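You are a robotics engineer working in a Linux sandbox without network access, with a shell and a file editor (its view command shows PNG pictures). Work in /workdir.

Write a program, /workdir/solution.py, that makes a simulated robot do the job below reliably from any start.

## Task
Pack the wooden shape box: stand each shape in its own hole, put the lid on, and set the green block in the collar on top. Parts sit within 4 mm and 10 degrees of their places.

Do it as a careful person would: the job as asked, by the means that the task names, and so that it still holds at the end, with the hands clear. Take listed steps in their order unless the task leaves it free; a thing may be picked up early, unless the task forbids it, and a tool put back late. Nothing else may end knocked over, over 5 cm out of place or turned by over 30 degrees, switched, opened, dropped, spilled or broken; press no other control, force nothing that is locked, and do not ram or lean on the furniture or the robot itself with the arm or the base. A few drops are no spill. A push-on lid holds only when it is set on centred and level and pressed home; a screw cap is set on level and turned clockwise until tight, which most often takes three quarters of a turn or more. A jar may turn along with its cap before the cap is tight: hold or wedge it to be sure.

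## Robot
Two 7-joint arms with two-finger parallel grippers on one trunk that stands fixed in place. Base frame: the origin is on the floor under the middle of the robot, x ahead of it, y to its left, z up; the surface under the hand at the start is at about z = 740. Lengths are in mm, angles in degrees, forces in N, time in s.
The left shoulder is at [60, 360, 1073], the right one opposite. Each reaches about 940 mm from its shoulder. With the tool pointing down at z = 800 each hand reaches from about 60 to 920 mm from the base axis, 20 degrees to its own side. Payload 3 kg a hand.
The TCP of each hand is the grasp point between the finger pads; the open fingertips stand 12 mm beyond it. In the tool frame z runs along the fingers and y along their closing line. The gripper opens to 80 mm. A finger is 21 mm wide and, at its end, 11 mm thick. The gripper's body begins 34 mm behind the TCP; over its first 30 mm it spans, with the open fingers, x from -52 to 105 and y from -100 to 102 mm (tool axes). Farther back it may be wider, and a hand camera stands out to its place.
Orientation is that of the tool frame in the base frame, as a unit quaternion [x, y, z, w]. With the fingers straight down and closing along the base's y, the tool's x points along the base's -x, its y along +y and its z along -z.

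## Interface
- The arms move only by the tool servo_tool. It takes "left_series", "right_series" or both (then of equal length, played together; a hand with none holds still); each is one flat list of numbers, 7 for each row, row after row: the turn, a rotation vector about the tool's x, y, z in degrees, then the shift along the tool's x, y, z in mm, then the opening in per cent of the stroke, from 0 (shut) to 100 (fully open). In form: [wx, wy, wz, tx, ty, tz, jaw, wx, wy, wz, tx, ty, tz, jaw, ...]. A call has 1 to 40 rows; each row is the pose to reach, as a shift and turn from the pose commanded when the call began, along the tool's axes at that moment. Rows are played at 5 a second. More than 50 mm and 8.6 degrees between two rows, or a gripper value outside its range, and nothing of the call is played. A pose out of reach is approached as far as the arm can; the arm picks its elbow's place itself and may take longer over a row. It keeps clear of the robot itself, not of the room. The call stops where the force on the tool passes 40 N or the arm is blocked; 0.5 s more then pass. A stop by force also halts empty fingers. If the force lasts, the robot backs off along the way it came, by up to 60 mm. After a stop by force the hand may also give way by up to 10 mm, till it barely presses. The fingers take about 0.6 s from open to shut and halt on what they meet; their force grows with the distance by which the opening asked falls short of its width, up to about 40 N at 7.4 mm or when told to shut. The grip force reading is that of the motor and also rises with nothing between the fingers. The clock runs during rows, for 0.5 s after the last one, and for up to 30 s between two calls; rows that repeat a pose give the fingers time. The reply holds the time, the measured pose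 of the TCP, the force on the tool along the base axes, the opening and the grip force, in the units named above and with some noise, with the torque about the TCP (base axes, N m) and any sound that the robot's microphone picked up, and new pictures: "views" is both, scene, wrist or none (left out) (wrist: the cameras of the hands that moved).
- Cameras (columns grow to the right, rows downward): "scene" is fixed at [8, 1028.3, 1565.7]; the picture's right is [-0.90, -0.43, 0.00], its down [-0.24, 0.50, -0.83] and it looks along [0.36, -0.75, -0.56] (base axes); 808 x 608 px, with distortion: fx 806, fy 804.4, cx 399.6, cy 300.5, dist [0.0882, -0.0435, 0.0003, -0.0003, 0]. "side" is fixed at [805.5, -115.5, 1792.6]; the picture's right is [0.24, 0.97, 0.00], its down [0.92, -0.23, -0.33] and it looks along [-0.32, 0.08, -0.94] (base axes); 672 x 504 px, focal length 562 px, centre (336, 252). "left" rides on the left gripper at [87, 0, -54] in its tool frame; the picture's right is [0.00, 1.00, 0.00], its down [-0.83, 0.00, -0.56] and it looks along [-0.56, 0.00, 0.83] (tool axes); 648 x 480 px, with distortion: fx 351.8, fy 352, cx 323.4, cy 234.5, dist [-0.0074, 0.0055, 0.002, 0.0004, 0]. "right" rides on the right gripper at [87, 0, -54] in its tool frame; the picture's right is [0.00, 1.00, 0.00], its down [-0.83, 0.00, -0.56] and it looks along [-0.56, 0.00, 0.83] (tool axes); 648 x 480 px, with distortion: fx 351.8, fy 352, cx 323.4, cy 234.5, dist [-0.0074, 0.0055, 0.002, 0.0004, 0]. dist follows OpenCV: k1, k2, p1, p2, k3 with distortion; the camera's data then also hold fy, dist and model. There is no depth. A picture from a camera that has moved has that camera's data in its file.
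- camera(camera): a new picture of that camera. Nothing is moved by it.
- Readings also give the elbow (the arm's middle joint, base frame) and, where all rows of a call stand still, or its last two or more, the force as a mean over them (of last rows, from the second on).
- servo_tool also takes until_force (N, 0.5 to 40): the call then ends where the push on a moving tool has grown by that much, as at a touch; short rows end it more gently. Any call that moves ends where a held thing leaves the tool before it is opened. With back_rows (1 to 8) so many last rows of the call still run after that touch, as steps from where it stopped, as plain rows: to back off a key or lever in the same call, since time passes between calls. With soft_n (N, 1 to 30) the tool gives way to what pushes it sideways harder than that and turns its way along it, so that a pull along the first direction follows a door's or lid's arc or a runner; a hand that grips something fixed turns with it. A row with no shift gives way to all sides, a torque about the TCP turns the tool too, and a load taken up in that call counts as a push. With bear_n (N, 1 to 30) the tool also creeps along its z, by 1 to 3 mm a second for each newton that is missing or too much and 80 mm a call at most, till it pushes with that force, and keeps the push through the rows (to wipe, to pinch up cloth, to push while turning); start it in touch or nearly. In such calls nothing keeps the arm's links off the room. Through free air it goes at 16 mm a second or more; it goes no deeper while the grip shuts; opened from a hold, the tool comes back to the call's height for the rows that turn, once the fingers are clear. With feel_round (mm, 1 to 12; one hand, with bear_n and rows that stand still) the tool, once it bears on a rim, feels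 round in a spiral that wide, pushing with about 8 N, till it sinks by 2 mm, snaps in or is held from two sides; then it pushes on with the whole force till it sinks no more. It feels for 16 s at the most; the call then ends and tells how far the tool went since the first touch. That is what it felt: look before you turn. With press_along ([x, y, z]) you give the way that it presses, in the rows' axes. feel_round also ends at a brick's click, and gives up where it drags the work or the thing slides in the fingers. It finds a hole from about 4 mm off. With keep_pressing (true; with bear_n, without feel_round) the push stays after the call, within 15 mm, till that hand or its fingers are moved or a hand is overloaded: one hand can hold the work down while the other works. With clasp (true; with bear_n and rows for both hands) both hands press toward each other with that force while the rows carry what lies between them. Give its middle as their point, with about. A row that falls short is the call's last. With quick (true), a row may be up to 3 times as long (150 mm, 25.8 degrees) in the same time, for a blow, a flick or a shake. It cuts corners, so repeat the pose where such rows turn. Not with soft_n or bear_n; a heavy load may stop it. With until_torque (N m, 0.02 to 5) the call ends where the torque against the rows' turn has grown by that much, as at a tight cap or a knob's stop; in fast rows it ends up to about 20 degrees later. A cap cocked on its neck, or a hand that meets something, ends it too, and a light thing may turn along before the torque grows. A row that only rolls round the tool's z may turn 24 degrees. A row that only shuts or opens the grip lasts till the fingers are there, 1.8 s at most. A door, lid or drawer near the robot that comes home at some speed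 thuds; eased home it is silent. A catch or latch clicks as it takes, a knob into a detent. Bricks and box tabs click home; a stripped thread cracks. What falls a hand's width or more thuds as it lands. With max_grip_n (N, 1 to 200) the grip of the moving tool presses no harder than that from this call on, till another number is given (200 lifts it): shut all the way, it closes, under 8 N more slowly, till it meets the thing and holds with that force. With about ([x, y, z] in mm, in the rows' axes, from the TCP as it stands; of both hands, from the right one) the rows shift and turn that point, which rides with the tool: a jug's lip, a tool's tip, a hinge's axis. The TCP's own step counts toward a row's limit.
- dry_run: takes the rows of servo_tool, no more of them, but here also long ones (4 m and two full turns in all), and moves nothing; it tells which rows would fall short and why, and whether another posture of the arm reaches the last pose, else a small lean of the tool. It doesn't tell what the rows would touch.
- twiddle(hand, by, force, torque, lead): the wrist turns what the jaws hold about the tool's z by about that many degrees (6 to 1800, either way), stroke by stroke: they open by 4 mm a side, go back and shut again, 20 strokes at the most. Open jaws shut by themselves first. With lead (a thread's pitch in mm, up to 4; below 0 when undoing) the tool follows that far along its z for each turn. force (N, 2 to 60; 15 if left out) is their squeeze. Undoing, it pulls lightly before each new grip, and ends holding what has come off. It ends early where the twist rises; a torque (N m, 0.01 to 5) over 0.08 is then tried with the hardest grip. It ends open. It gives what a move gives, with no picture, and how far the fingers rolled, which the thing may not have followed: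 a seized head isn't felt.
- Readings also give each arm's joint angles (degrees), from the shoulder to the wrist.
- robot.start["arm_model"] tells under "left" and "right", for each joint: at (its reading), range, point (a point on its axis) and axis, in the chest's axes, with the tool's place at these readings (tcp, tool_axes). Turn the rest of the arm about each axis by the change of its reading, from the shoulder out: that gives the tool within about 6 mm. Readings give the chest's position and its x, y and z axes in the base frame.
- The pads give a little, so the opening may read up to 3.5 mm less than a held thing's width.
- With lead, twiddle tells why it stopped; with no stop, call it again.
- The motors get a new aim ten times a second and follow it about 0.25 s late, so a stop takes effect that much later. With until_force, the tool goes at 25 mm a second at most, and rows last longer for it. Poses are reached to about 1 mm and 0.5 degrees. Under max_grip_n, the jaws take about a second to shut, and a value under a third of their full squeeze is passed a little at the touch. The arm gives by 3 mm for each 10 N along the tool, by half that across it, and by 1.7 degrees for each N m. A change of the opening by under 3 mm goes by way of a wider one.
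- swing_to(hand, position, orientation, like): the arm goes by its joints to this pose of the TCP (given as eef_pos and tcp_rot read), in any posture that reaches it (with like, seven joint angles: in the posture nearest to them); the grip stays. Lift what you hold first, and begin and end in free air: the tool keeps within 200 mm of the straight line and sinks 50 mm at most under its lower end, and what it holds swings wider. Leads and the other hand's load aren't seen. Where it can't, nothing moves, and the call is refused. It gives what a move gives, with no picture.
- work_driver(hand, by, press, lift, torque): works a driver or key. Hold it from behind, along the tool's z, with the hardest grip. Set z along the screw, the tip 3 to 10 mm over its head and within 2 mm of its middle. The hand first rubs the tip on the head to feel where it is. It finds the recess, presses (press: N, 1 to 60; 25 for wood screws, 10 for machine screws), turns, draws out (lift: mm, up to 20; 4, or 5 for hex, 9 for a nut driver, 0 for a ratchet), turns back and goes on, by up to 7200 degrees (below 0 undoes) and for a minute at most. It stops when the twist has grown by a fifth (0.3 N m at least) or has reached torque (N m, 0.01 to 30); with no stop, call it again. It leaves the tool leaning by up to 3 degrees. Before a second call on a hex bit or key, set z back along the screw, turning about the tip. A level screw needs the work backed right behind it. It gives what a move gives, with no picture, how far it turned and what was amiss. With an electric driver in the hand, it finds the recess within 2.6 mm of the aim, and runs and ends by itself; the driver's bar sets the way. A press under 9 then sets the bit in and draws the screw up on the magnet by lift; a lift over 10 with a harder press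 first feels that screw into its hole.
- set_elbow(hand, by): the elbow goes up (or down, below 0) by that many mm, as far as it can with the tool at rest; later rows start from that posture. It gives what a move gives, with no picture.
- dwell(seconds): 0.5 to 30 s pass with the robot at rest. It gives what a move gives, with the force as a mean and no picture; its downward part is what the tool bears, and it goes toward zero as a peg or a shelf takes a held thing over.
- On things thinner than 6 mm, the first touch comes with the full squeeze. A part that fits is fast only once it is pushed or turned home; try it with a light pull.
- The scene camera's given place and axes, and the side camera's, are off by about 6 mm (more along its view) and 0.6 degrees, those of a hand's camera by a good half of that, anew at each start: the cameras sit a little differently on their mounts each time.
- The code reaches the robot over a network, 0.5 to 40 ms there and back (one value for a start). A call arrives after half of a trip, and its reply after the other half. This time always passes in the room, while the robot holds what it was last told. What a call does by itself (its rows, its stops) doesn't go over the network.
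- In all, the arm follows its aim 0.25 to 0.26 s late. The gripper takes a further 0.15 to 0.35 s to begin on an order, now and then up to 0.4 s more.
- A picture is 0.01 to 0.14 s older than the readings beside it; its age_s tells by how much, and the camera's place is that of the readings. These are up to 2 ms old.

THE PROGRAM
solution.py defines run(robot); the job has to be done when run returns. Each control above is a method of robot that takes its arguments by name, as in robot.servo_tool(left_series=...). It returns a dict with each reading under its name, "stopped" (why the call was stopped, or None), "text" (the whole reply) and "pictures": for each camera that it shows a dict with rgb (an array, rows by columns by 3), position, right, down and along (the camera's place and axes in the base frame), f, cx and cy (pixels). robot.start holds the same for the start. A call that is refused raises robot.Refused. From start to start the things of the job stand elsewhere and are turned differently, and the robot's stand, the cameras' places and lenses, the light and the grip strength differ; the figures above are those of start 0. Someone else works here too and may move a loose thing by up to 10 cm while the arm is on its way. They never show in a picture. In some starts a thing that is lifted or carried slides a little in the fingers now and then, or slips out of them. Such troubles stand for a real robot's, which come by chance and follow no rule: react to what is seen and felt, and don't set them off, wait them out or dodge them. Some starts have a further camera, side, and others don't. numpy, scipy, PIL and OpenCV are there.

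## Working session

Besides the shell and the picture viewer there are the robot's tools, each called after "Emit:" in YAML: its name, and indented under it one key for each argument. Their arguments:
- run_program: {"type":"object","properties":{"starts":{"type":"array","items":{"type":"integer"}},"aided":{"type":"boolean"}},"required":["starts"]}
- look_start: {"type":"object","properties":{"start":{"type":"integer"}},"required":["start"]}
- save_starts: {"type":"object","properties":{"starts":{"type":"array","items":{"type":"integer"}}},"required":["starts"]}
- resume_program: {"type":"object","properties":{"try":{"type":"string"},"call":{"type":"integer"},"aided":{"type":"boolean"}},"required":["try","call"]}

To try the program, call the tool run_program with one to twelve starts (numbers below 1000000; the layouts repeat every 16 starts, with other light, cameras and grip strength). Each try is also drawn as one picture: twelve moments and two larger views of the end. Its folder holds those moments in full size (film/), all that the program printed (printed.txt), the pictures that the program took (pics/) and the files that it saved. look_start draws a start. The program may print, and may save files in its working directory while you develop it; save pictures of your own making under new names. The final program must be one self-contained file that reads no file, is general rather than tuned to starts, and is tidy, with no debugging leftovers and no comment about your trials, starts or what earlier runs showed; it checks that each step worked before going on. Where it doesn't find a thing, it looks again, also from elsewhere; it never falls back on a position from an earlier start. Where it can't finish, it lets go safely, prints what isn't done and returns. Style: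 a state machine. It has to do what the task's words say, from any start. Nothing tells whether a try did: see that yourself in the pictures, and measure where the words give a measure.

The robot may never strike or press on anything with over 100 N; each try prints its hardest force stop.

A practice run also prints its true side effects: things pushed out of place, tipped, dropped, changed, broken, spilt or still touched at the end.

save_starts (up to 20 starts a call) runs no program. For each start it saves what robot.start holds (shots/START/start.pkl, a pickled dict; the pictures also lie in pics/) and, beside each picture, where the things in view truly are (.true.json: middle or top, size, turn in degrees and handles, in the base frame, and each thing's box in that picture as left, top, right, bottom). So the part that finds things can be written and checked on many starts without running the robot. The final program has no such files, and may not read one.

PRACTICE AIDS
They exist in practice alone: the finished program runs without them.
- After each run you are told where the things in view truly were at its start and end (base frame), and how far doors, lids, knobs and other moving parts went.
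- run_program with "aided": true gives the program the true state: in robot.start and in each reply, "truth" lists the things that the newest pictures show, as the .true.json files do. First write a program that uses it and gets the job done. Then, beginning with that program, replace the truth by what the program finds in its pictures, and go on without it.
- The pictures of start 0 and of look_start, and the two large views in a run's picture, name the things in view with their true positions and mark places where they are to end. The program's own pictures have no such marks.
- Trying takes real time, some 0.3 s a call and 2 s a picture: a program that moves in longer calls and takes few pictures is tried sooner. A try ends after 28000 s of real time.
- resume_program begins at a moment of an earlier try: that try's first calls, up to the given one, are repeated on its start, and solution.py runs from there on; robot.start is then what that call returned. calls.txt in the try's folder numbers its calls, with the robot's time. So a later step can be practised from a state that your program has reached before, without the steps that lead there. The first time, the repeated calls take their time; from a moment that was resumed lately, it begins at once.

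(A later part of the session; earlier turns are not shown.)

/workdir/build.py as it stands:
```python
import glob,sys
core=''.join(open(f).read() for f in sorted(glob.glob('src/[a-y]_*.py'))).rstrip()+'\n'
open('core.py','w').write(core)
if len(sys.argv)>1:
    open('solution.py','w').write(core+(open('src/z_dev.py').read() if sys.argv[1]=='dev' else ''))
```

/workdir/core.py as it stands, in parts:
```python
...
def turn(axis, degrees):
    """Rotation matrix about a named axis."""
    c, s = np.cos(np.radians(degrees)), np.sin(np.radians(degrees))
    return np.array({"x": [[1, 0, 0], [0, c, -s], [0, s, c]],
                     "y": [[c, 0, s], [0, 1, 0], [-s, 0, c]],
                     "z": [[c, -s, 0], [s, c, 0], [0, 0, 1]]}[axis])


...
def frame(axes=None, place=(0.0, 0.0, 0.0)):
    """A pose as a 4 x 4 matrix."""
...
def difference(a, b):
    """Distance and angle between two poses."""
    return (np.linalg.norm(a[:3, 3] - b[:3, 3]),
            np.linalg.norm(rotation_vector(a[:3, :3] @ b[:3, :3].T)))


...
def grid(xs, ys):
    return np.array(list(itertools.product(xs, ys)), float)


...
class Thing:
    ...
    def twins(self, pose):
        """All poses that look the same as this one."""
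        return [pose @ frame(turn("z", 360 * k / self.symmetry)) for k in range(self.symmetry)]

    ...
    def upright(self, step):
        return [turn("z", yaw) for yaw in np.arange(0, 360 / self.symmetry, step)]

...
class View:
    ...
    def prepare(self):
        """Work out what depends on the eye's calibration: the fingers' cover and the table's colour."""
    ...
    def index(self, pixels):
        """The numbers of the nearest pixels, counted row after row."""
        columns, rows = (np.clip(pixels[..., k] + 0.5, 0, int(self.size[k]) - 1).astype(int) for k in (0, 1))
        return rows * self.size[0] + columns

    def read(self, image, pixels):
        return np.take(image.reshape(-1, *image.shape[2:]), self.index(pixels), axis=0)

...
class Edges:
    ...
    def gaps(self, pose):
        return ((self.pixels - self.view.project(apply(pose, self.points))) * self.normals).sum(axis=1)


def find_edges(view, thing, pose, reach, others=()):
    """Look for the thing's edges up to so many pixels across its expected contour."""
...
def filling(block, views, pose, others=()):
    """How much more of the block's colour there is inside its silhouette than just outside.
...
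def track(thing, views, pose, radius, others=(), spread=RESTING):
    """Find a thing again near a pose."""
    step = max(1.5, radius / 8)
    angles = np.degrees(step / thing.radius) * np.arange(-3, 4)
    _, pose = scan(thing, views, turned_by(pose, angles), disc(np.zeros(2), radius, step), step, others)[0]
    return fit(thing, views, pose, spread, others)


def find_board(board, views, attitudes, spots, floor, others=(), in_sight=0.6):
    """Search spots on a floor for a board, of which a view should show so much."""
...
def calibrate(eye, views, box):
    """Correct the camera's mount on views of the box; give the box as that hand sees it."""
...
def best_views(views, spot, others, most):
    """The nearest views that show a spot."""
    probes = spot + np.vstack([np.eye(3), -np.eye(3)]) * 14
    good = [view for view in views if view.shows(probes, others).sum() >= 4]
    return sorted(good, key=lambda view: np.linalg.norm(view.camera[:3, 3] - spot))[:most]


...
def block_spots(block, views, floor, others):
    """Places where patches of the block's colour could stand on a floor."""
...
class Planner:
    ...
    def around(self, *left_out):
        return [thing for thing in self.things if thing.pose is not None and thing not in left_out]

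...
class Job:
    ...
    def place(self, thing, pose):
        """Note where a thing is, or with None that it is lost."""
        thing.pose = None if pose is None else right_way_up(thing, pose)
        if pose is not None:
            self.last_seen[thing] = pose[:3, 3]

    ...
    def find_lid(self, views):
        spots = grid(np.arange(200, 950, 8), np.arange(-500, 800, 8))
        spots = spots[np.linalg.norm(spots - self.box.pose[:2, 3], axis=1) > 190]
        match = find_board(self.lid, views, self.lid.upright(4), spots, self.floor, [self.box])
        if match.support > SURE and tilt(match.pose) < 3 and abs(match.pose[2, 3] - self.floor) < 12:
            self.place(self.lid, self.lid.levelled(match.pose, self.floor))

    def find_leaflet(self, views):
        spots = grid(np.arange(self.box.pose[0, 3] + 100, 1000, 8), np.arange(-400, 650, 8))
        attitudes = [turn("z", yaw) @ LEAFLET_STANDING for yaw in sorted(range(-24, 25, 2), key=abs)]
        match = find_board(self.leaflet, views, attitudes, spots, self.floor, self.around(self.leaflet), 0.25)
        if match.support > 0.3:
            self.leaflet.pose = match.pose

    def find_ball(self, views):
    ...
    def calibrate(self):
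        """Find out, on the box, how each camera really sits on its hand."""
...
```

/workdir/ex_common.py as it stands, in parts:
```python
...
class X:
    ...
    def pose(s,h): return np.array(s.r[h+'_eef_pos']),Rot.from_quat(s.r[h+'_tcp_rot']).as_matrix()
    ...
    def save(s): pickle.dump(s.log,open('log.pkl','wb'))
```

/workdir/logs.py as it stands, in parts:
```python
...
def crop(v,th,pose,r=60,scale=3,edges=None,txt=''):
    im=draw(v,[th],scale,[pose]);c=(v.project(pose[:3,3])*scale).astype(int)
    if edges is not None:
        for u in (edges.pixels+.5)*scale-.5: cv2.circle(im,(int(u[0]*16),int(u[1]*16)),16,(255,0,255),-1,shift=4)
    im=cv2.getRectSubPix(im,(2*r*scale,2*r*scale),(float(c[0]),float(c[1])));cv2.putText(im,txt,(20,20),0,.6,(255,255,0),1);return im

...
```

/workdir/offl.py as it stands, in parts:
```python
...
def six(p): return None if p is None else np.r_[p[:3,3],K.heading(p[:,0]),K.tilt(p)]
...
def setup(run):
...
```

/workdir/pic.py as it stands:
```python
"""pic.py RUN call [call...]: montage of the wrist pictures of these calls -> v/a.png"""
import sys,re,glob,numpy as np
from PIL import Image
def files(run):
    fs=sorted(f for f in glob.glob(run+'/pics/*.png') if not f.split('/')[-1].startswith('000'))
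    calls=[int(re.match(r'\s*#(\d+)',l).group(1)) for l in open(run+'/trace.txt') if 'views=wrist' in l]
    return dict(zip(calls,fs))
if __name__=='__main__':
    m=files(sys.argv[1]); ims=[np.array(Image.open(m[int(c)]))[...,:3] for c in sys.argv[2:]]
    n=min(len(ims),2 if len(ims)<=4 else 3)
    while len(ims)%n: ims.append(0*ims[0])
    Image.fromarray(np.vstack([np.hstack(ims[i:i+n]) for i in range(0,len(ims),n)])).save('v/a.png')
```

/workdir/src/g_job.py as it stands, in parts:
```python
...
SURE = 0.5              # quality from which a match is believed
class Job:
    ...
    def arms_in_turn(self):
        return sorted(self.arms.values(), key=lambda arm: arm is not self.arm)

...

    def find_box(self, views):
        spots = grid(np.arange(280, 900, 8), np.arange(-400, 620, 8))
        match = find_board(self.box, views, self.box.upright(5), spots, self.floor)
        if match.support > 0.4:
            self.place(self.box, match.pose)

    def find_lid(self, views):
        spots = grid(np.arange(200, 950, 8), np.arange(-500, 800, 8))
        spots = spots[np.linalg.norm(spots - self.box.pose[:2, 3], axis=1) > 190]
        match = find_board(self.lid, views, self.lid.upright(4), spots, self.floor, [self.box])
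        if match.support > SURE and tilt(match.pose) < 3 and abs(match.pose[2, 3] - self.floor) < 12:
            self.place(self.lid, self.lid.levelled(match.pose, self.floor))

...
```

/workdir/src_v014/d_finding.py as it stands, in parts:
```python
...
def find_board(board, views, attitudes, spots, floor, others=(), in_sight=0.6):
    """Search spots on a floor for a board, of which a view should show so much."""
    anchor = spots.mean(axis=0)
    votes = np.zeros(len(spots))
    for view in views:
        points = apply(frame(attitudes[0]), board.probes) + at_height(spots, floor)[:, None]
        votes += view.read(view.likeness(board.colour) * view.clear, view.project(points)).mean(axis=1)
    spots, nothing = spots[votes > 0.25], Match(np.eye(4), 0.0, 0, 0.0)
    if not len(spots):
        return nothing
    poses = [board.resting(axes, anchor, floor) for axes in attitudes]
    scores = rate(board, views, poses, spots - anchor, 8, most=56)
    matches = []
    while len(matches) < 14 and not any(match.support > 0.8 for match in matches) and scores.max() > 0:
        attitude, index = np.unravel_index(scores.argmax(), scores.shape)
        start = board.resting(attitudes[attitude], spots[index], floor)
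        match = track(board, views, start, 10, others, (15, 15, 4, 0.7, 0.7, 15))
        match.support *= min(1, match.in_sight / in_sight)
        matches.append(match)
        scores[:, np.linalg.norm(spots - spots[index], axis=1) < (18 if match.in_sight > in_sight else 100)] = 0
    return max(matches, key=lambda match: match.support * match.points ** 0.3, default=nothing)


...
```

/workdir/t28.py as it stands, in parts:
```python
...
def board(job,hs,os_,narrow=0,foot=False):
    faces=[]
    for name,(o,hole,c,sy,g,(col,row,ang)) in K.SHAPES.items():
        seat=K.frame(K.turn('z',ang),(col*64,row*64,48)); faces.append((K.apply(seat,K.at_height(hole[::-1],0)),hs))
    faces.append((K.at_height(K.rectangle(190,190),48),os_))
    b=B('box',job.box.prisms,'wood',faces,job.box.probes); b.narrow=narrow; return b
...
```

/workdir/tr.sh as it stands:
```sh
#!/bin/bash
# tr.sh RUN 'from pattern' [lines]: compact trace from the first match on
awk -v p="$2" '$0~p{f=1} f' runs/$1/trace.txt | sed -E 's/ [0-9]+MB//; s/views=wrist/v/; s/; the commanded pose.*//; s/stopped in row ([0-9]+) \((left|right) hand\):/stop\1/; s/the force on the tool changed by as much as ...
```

View /workdir/runs/015_start83/film.png

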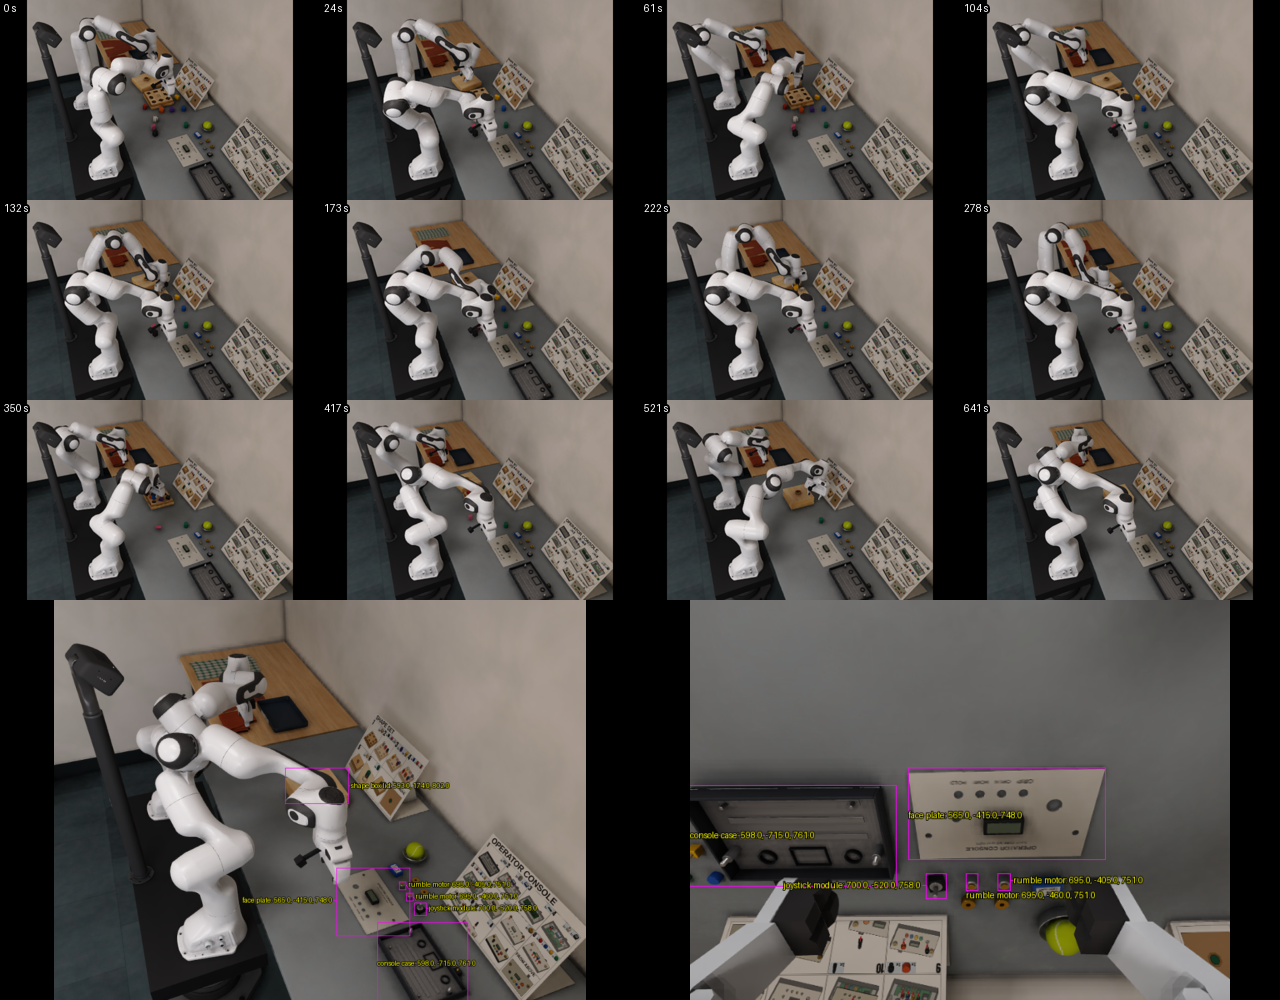

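```bash
cd /workdir && ./tr.sh 015_start70 'MAP' 400 | grep -vE '^(CARRY|INSERT|RELEASE|CHOOSE)|seated .* True' | head -90;  python3 pic.py runs/015_start70 4 6 8 12 14 16
```

```text
MAP  66s
  map star None
  map parallelogram [775,-370,760,46,0]
  map clover [405,45,760,18,0]
  map rectangle [606,-316,760,142,0]
  map diamond [690,-149,760,159,0]
  map square [699,-280,760,36,0]
  map oval [590,-203,760,152,0]
  map hexagon [486,-226,760,10,0]
  map lid [574,331,740,47,0]
  map green block None
  map box [595,25,740,-90,0]
  map leaflet [747,86,744,-2,90]
  map ball in its dish [887,-310,740,0,0]
SEARCH star 90s
  seated star False q 0.10 sup 0.16 n 147 [-0.3,0.5,2,-7.9,0.9]
  tumbled 0 None
  located True [461,-387,760,36,0] truth None
SEARCH green block 96s
  tumbled 0 None
  located True [347,-163,760,13,0] truth None
  plan star right packs 0.87 pick [461,-389,775,-0,0,-0] put [661,88,804,18,0,0] w 38.33 51.33
LOOK star 98s
  thing True q 0.94 sup 0.94 n 68 [461.59,-385.87,759.95,37.06,0]
  plan star right packs 0.07 pick [462,-388,775,1,-0,0] put [661,88,804,18,0,0] w 38.33 51.33
GRASP star 99s
  plan parallelogram right packs 3.53 pick [775,-370,775,46,-0,0] put [659,25,805,90,-0,-0] w 23.05 36.05
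LOOK parallelogram 101s
  thing True q 0.97 sup 0.97 n 60 [776.6,-369.19,759.96,44.16,0]
  plan parallelogram right packs 0.05 pick [777,-369,775,44,-0,0] put [659,25,805,90,-0,-0] w 23.05 36.05
GRASP parallelogram 101s
  plan clover right packs 2.12 pick [405,45,775,63,-0,0] put [659,-39,805,45,0,0] w 36.09 49.09
LOOK clover 103s
  thing True q 0.66 sup 0.66 n 74 [403.72,45.21,759.97,17.29,0]
  plan clover right packs 0.04 pick [404,45,775,62,-0,-0] put [659,-39,805,45,0,0] w 36.09 49.09
GRASP clover 104s
  plan rectangle right packs 2 pick [606,-316,775,142,-0,0] put [596,89,805,90,-0,0] w 37.8 50.8
LOOK rectangle 106s
  thing True q 0.91 sup 0.91 n 64 [605.38,-314.9,759.96,141.92,0]
  plan rectangle right packs 0.02 pick [605,-315,775,142,0,0] put [596,89,805,90,-0,0] w 37.8 50.8
GRASP rectangle 106s
  plan square right packs 3.03 pick [699,-280,775,124,-0,0] put [531,89,805,20,0,0] w 28.3 41.3
LOOK square 108s
  thing True q 0.83 sup 0.83 n 60 [699.25,-279.57,759.96,34.39,0]
  plan square right packs 0.05 pick [699,-280,775,124,-0,0] put [531,89,805,20,0,0] w 28.3 41.3
GRASP square 109s
  plan oval right packs 2.71 pick [592,-202,775,-29,0,-0] put [530,25,805,90,-0,-0] w 31.3 44.3
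LOOK oval 111s
  thing True q 0.91 sup 0.91 n 64 [591.9,-203.29,759.96,152.5,0]
  plan oval right packs 0.05 pick [592,-203,775,-28,0,0] put [530,25,805,90,-0,-0] w 31.3 44.3
GRASP oval 111s
  plan hexagon right packs 2.02 pick [485,-224,775,71,0,-0] put [530,-39,805,30,-0,0] w 33.18 46.18
LOOK hexagon 114s
  thing True q 0.80 sup 0.80 n 60 [484.18,-225.1,759.95,11.02,0]
  plan hexagon right packs 0.02 pick [484,-225,775,71,0,-0] put [530,-39,805,30,-0,0] w 33.18 46.18
GRASP hexagon 114s
TROUBLE stop7 the held thing left the tool
RECOVER hexagon 115s
SEARCH hexagon 115s
  seated hexagon False q 0.15 sup 0.24 n 51 [1.4,-0.2,-0.6,5.9,0.8]
  located True [485,-225,760,10,0] truth None
  plan hexagon right packs 0.27 pick [485,-225,775,10,-0,0] put [532,-40,805,30,0,-0] w 33.18 46.18
LOOK hexagon 117s
  thing True q 0.72 sup 0.72 n 60 [484.81,-224.67,759.96,9.85,0]
  plan hexagon right packs 0.02 pick [485,-225,775,10,-0,0] put [532,-40,805,30,0,-0] w 33.18 46.18
GRASP hexagon 118s
  plan diamond right packs 16.18 pick [693,-150,777,30,-20,-0] put [595,-39,806,140,-20,-0] w 31 44
LOOK diamond 120s
  thing True q 0.80 sup 0.80 n 64 [690.77,-148.27,759.95,159.8,0]
  plan diamond right packs 12.61 pick [691,-148,776,31,-10,-0] put [595,-39,806,140,-10,-0] w 31 44
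GRASP diamond 120s
INSPECT diamond 122s
  plan lid left packs 2.17 pick [574,331,803,2,0,0] put [595,25,833,-135,0,-0] w 48.74 61.74
LOOK lid 125s
  thing True q 0.99 sup 0.99 n 205 [574.2,330.13,739.98,47.19,0]
  plan lid left packs 0.07 pick [574,330,803,2,-0,0] put [595,25,833,-135,0,-0] w 48.74 61.74
GRASP lid 125s
  plan green block left packs 2.39 pick [347,-163,775,-117,0,-0] put [595,24,855,-180,0,-0] w 33.31 46.31
LOOK green block 126s
  thing True q 0.64 sup 0.64 n 64 [346.43,-164.33,759.96,19.75,0]
  plan green block left packs 0.09 pick [346,-164,775,-115,0,-0] put [595,24,855,-180,0,-0] w 33.31 46.31
GRASP green block 127s
LOOK green block 127s
  thing True q 0.66 sup 0.66 n 64 [346.11,-163.97,759.96,18.85,0]
  thing True q 0.80 sup 0.80 n 64 [346.31,-164.24,759.96,18.26,0]
  plan green block left packs 0.07 pick [346,-164,775,-72,0,-0] put [595,24,855,-180,0,-0] w 33.31 46.31
GRASP green block 128s
CONFIRM green block 129s
FINISH green block 130s
```

View /workdir/v/a.png

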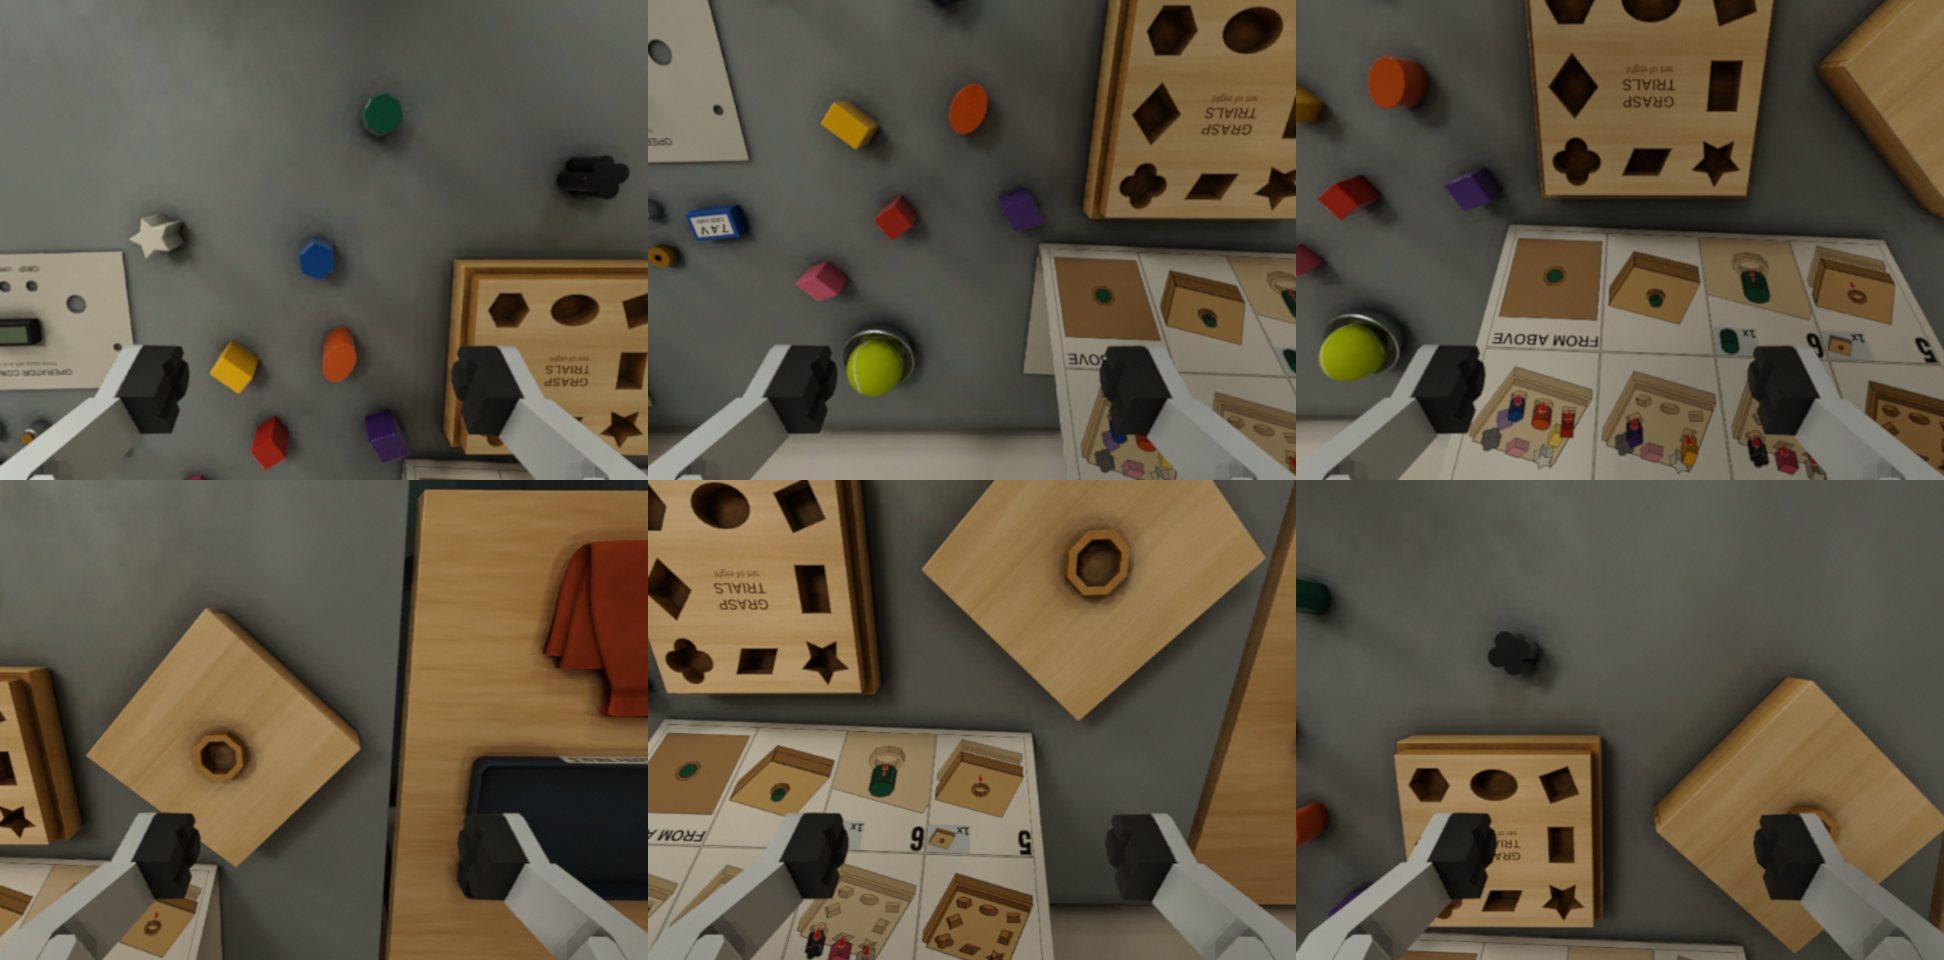

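```bash
cd /workdir && export OMP_NUM_THREADS=1 && cat > t30.py <<'EOF'
from offl import *
job,V=setup('runs/015_start70'); L=list(V.values())
spots=K.grid(np.arange(280,900,8),np.arange(-400,620,8))
for name,vs in (('both',L[:6]),('right',L[:3]),('left',L[3:6]),('all12',L[:12])):
    t=time.process_time(); m=K.find_board(job.box,vs,job.box.upright(5),spots,740); print(name,six(m.pose),m.support,m.points,m.in_sight,time.process_time()-t)
job.place(job.box,m.pose); hs=[]
for vs in (L[12:16],L[16:20]):
    m=K.calibrate(vs[0].eye,vs,job.box); job.place(job.box,m.pose); hs.append(m.pose[2,3])
job.planner.floor=np.mean(hs)
for v in L: v.prepare()
job.overview=L[:20]; wide=L[:6]; job.find_lid(wide); job.find_leaflet(wide); job.find_ball(wide)
ims=[]
for b,p in ((job.shapes[0],K.frame(K.turn('z',37),(461.5,-386,760))),(job.block,K.frame(K.turn('z',18),(346,-164,760)))):
    oth=job.around(*job.blocks); sp=K.block_spots(b,wide,job.floor,oth); print(b.name,[s[:2].round() for s in sp[:5]])
    near=K.best_views(job.overview,p[:3,3],oth,3); m=K.track(b,near,p,3,oth); print([L.index(v) for v in near],six(m.pose),m.support,m.in_sight,K.filling(b,near,m.pose,oth))
    for v in near:
        m1=K.track(b,[v],p,5,oth); e=K.find_edges(v,b,m1.pose,2,oth); print('  ',L.index(v),six(m1.pose),m1.support,e.crisp.mean(),(np.abs(e.gaps(m1.pose))<1.3).mean())
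        ims.append(crop(v,b,m.pose,40,5,K.find_edges(v,b,m.pose,2,oth)))
Image.fromarray(np.vstack([np.hstack(ims[:3]),np.hstack(ims[3:])])).save('v/a.png')
EOF
python3 t30.py
```

```text
both [592.51  24.98 735.59 179.51   1.53] 0.2 1280 0.7139423076923077 13.276131814
right [597.5   24.7  739.19 -89.98   0.26] 0.9985228951255539 677 0.75 1.747517453999997
left [592.44  26.49 734.7  -90.08   0.26] 0.9967105263157895 608 0.7421875 3.1791849300000017
all12 [597.62  24.92 738.9  -90.02   0.37] 0.5702592087312415 2199 1.0 30.074390876
star [array([ 708., -480.]), array([ 611., -257.]), array([ 265., -490.]), array([594., 777.]), array([ 558., -443.])]
[0, 11, 10] [ 460.55 -386.76  760.     35.87    0.  ] 0.45664739884393063 1.0 0.42008328
   0 [ 460.6  -386.61  760.     36.18    0.  ] 0.6714285714285714 0.819672131147541 0.9344262295081968
   11 [ 461.96 -384.88  760.     36.62    0.  ] 0.6037735849056604 0.7083333333333334 0.9166666666666666
   10 [ 459.84 -388.1   760.     36.79    0.  ] 0.7 0.8043478260869565 0.8913043478260869
green block [array([ 353., -146.]), array([ 345., -163.])]
[0, 10] [ 346.82 -164.24  760.     11.71    0.  ] 0.4140625 1.0 0.897334
   0 [ 346.98 -163.2   760.     10.07    0.  ] 0.546875 0.65 0.7666666666666667
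   10 [ 346.56 -164.85  760.     15.6     0.  ] 0.5 0.6949152542372882 0.9491525423728814Traceback (most recent call last):
  File "/workdir/t30.py", line 19, in <module>
    Image.fromarray(np.vstack([np.hstack(ims[:3]),np.hstack(ims[3:])])).save('v/a.png')
                    ~~~~~~~~~^^^^^^^^^^^^^^^^^^^^^^^^^^^^^^^^^^^^^^^^^
    return _nx.concatenate(arrs, 0, dtype=dtype, casting=casting)
           ~~~~~~~~~~~~~~~^^^^^^^^^^^^^^^^^^^^^^^^^^^^^^^^^^^^^^^
ValueError: all the input array dimensions except for the concatenation axis must match exactly, but along dimension 1, the array at index 0 has size 1200 and the array at index 1 has size 800
```

View /workdir/v/a.png

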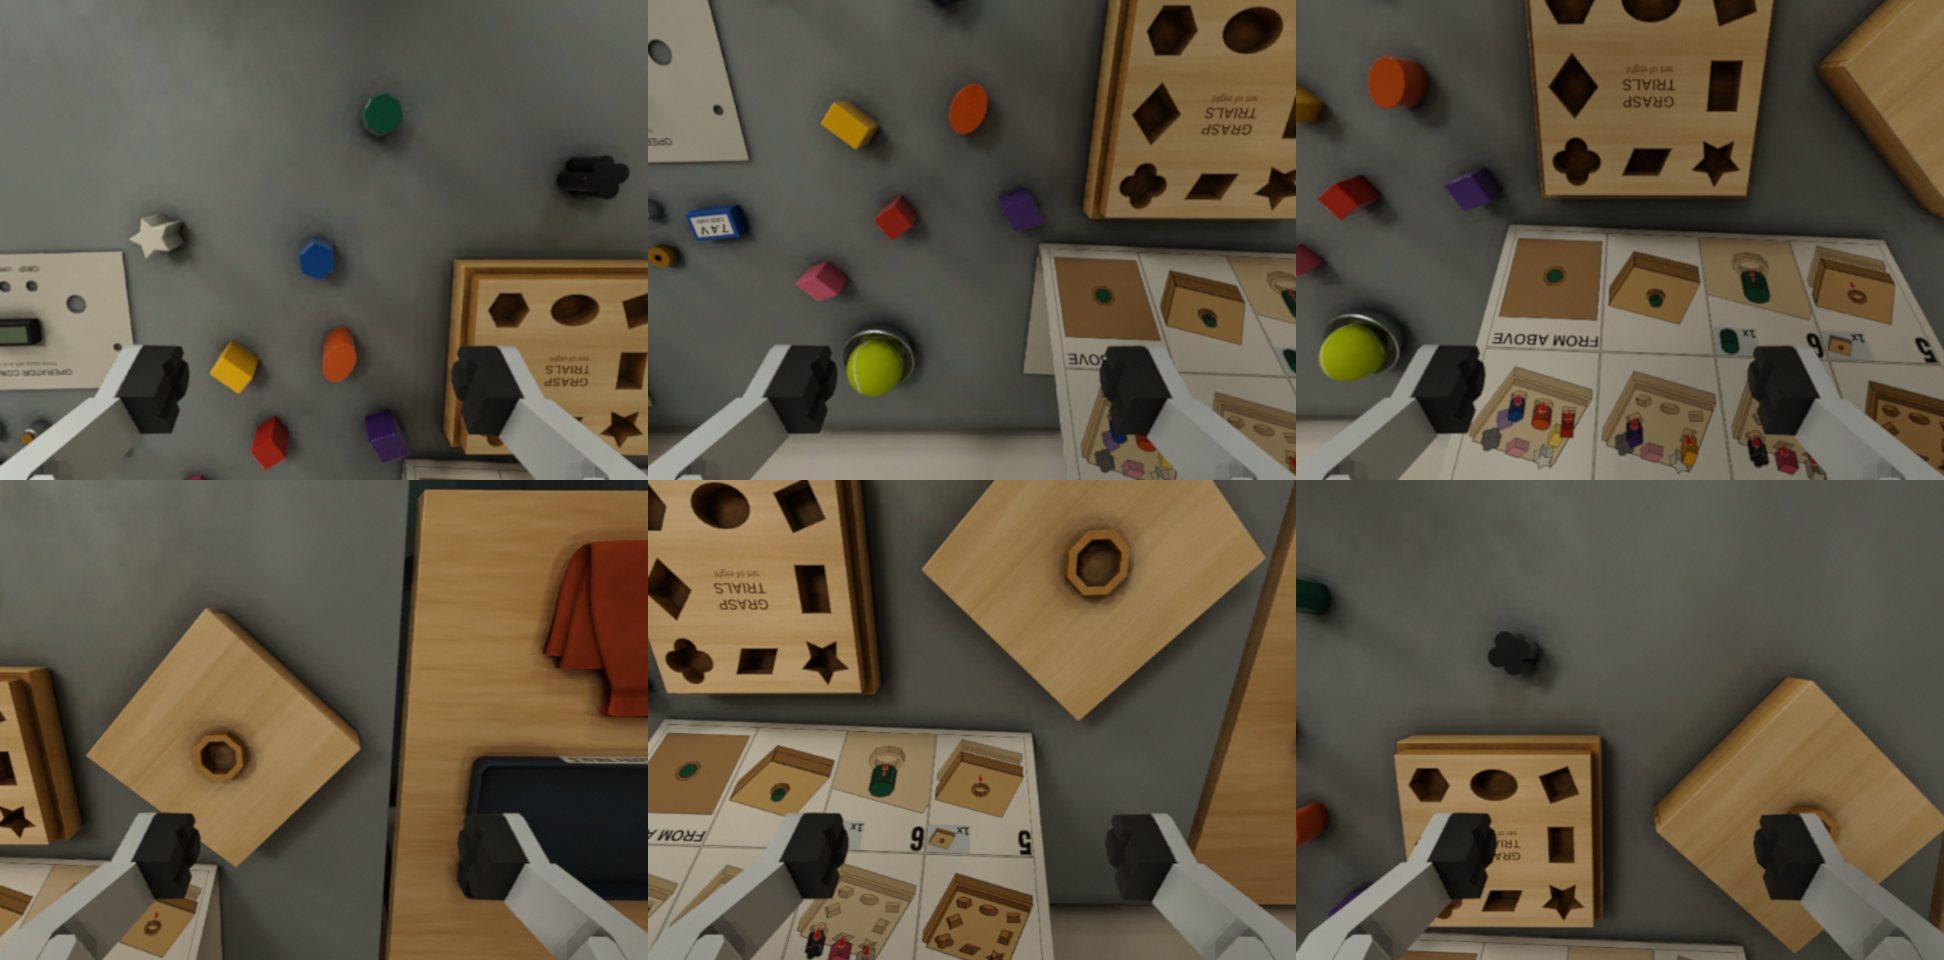

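```bash
cd /workdir && python3 - <<'EOF'
import glob,re,collections,numpy as np
T=collections.defaultdict(list)
for f in sorted(glob.glob('runs/01[0-5]*/trace.txt')):
    run=f.split('/')[1]
    for l in open(f):
        m=re.match(r'([A-Z_]+) (.*?) ?\d+s',l)
        if m: st,cur=m.groups()
        m=re.match(r'  thing True q (\S+)',l)
        if m and st=='LOOK': T['look',cur].append((float(m.group(1)),run))
        m=re.match(r'  seated (.*) (True|False) q (\S+)',l)
        if m and st in('RELEASE','INSPECT','CONFIRM'): T[st,m.group(1)].append((float(m.group(3)),run+('' if m.group(2)=='True' else 'F')))
        m=re.match(r'  hold (\S+)',l)
        if m: T['hold',cur].append((float(m.group(1)),run))
for k in sorted(T):
    v=sorted(T[k]); print(*k,len(v),'med %.2f'%v[len(v)//2][0],' '.join('%.2f(%s)'%(a,b.replace('_start','/')[1:]) for a,b in v[:3]))
EOF
```

```text
CONFIRM green block 28 med 0.82 0.59(13/75) 0.68(15/87) 0.70(15/80)
CONFIRM lid 28 med 0.88 0.82(10/38) 0.83(13/69) 0.83(14/71)
INSPECT clover 37 med 0.77 0.67(11/55) 0.70(15/70) 0.71(11/62)
INSPECT diamond 37 med 0.88 0.76(14/78) 0.77(11/50) 0.83(11/55)
INSPECT hexagon 37 med 0.87 0.74(10/42) 0.79(11/50) 0.81(13/65)
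INSPECT oval 37 med 0.89 0.83(10/37) 0.84(14/71) 0.84(14/78)
INSPECT parallelogram 37 med 0.85 0.73(14/78) 0.77(12/64) 0.80(11/62)
INSPECT rectangle 37 med 0.88 0.76(13/69) 0.80(11/62) 0.81(10/47)
INSPECT square 37 med 0.75 0.60(12/64) 0.62(15/90) 0.65(15/80)
INSPECT star 37 med 0.89 0.76(11/62) 0.78(14/78) 0.80(10/49)
RELEASE clover 31 med 0.78 0.60(10/47) 0.65(10/42) 0.69(10/43)
RELEASE diamond 30 med 0.88 0.75(10/49) 0.77(10/47) 0.79(12/67)
RELEASE green block 28 med 0.88 0.67(12/73) 0.68(15/83) 0.73(10/49)
RELEASE hexagon 31 med 0.89 0.73(10/42) 0.76(14/76) 0.79(13/66)
RELEASE lid 28 med 0.98 0.87(10/49) 0.88(14/78) 0.91(10/43)
RELEASE oval 29 med 0.95 0.76(15/80) 0.82(10/47) 0.84(14/71)
RELEASE parallelogram 32 med 0.86 0.74(14/71) 0.75(12/73) 0.76(10/37)
RELEASE rectangle 32 med 0.93 0.69(11/61) 0.74(12/77) 0.76(12/67)
RELEASE square 31 med 0.78 0.66(13/65) 0.71(13/75) 0.71(14/71)
RELEASE star 29 med 0.90 0.63(11/62) 0.70(10/42) 0.76(12/68)
hold clover 99 med 0.89 0.64(11/60) 0.65(11/50) 0.65(11/62)
hold diamond 116 med 0.97 0.69(12/67) 0.71(12/67) 0.72(12/67)
hold green block 121 med 0.98 0.65(12/68) 0.81(14/78) 0.84(10/38)
hold hexagon 107 med 0.97 0.80(12/77) 0.85(12/77) 0.88(14/71)
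hold lid 100 med 0.67 0.55(10/43) 0.56(14/72) 0.56(15/83)
hold oval 93 med 0.95 0.80(13/75) 0.84(10/49) 0.85(10/42)
hold parallelogram 121 med 0.97 0.58(14/72) 0.70(10/43) 0.80(10/37)
hold rectangle 102 med 0.97 0.60(10/43) 0.78(11/50) 0.87(11/61)
hold square 95 med 0.97 0.82(11/61) 0.88(10/38) 0.88(10/47)
hold star 93 med 0.93 0.54(10/49) 0.62(10/49) 0.62(12/68)
look clover 40 med 0.77 0.07(13/69) 0.14(11/62) 0.66(13/70)
look diamond 49 med 0.80 0.55(12/67) 0.62(10/42) 0.62(12/67)
look green block 61 med 0.80 0.64(15/70) 0.66(15/70) 0.67(15/83)
look hexagon 43 med 0.82 0.63(14/72) 0.68(13/66) 0.72(15/70)
look lid 41 med 1.00 0.60(14/72) 0.90(13/69) 0.90(15/90)
look oval 35 med 0.91 0.58(13/66) 0.78(11/57) 0.78(12/64)
look parallelogram 47 med 0.93 0.68(14/72) 0.75(10/42) 0.77(14/78)
look rectangle 43 med 0.98 0.69(13/70) 0.75(10/43) 0.81(13/70)
look square 38 med 0.88 0.55(12/77) 0.62(12/77) 0.62(13/70)
look star 39 med 0.94 0.02(13/66) 0.86(13/70) 0.90(10/38)
```

```bash
cd /workdir && export OMP_NUM_THREADS=1 && python3 - <<'EOF'
def sub(f,a,b):
    s=open(f).read(); assert s.count(a)==1,(f,a,s.count(a)); open(f,'w').write(s.replace(a,b))
sub('src/g_job.py','''    def find_box(self, views):
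        spots = grid(np.arange(280, 900, 8), np.arange(-400, 620, 8))
        match = find_board(self.box, views, self.box.upright(5), spots, self.floor)
        if match.support > 0.4:
            self.place(self.box, match.pose)
''','''    def find_box(self, views):
        """Search the table for the box with one camera at a time, since the two disagree until calibrated."""
        spots, best = grid(np.arange(280, 900, 8), np.arange(-400, 620, 8)), SURE
        for arm in self.arms_in_turn():
            own = [view for view in views if view.eye is arm.eye]
            match = find_board(self.box, own, self.box.upright(5), spots, self.floor)
            if match.support > best:
                best = match.support
                self.place(self.box, match.pose)
            if best > 0.8:
                break
''')
sub('src/d_finding.py','''        scores[:, np.linalg.norm(spots - spots[index], axis=1) < (18 if match.in_sight > in_sight else 100)] = 0
''','''        alike = [min(difference(pose, twin)[1] for twin in board.twins(start)) < 50 for pose in poses]
        near = np.linalg.norm(spots - spots[index], axis=1) < (18 if match.in_sight > in_sight else 100)
        scores[np.ix_(alike, near)] = 0
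''')
EOF
python3 build.py && cat > t31.py <<'EOF'
from offl import *
import glob
spots=K.grid(np.arange(280,900,8),np.arange(-400,620,8))
for run in sorted(glob.glob('runs/015*')):
    job,V=setup(run); L=list(V.values())
    for name,vs in (('right',L[:3]),('left',L[3:6]),('both',L[:6])):
        t=time.process_time(); m=K.find_board(job.box,vs,job.box.upright(5),spots,740); print(run[-2:],name,six(m.pose),'%.2f %d %.2f %.1fs'%(m.support,m.points,m.in_sight,time.process_time()-t))
    job.find_box(L[:6]); t=time.process_time(); job.find_leaflet(L[:6]); job.find_lid(L[:6]); print('  ',six(job.box.pose),six(job.leaflet.pose),six(job.lid.pose),time.process_time()-t,flush=True)
EOF
python3 t31.py
```

```text
70 right [597.5   24.7  739.19 -89.98   0.26] 1.00 677 0.75 2.9s
70 left [592.44  26.49 734.7  -90.08   0.26] 1.00 608 0.74 4.9s
70 both [597.5   24.72 739.17 -89.98   0.28] 0.56 1281 0.75 16.8s
   [592.44  26.49 734.7  -90.08   0.26] [747.91  87.08 744.8   -2.32  90.38] [571.78 332.8  740.    46.95   0.  ] 7.727391425999997
80 right [594.94  30.71 737.65 -90.     0.2 ] 0.98 670 0.75 2.6s
80 left [602.41  26.2  737.16 -89.53   0.48] 0.76 626 0.76 6.2s
80 both [594.72  30.88 738.22 -89.95   0.64] 0.58 1270 0.75 17.9s
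   [594.94  30.71 737.65 -90.     0.2 ] [813.31 -41.91 744.29  -4.08  89.5 ] [557.51 277.07 740.    74.13   0.  ] 8.692602909000001
83 right [591.38 172.49 741.28 -89.64   0.12] 0.89 340 0.69 1.8s
83 left [593.77 173.2  738.13 -90.04   0.23] 1.00 1019 1.00 2.4s
83 both [593.39 173.38 738.91 -90.03   0.2 ] 0.83 1367 1.00 6.4s
   [593.77 173.2  738.13 -90.04   0.23] [814.   137.43 742.16   1.92  89.27] [581.86 439.63 740.     9.45   0.  ] 6.499721699999995
87 right [598.53 120.61 739.27 -90.07   0.22] 1.00 506 0.77 1.7s
87 left [592.64 127.11 746.46 -90.04   0.2 ] 1.00 894 1.00 2.7s
87 both [599.   121.75 737.55 -90.05   0.35] 0.51 1430 1.00 13.3s
   [592.64 127.11 746.46 -90.04   0.2 ] [793.29 212.81 744.55  -3.44  90.51] [553.74 390.48 740.    69.68   0.  ] 9.226704602000012
90 right [594.11 175.69 742.61 -90.09   0.24] 0.93 329 0.68 2.0s
90 left [598.84 172.69 735.78 -90.1    0.4 ] 1.00 1016 1.00 2.7s
90 both [598.85 172.7  735.77 -90.09   0.4 ] 0.74 1394 1.00 12.7s
   [598.84 172.69 735.78 -90.1    0.4 ] [809.71 248.46 742.76  -2.91  89.38] [462.87 489.19 740.    66.77   0.  ] 7.118658178999993
```

```bash
cd /workdir && python3 build.py dev && cat > sum.sh <<'EOF'
#!/bin/bash
for d in "$@"; do f=$d/trace.txt; echo "${d#runs/}: $(grep -E '^(LOOK|GRASP|INSERT|SEARCH|SET_DOWN|TROUBLE|DOUBT|SEEK_BOX|PUT_ASIDE) ' $f | awk '{print $1}' | sort | uniq -c | awk '{printf "%s:%s ",tolower($2),$1}') feel:$(grep -c feel_round $f) holderF:$(grep -c 'holder False' $f) unmapped:$(grep -c 'map .* None' $f) cal:$(grep -c '  cal ' $f) $(grep '^FINISH' $f | awk '{print $(NF-1),$NF}')"; done
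EOF
chmod +x sum.sh
```

```text
(no output)
```

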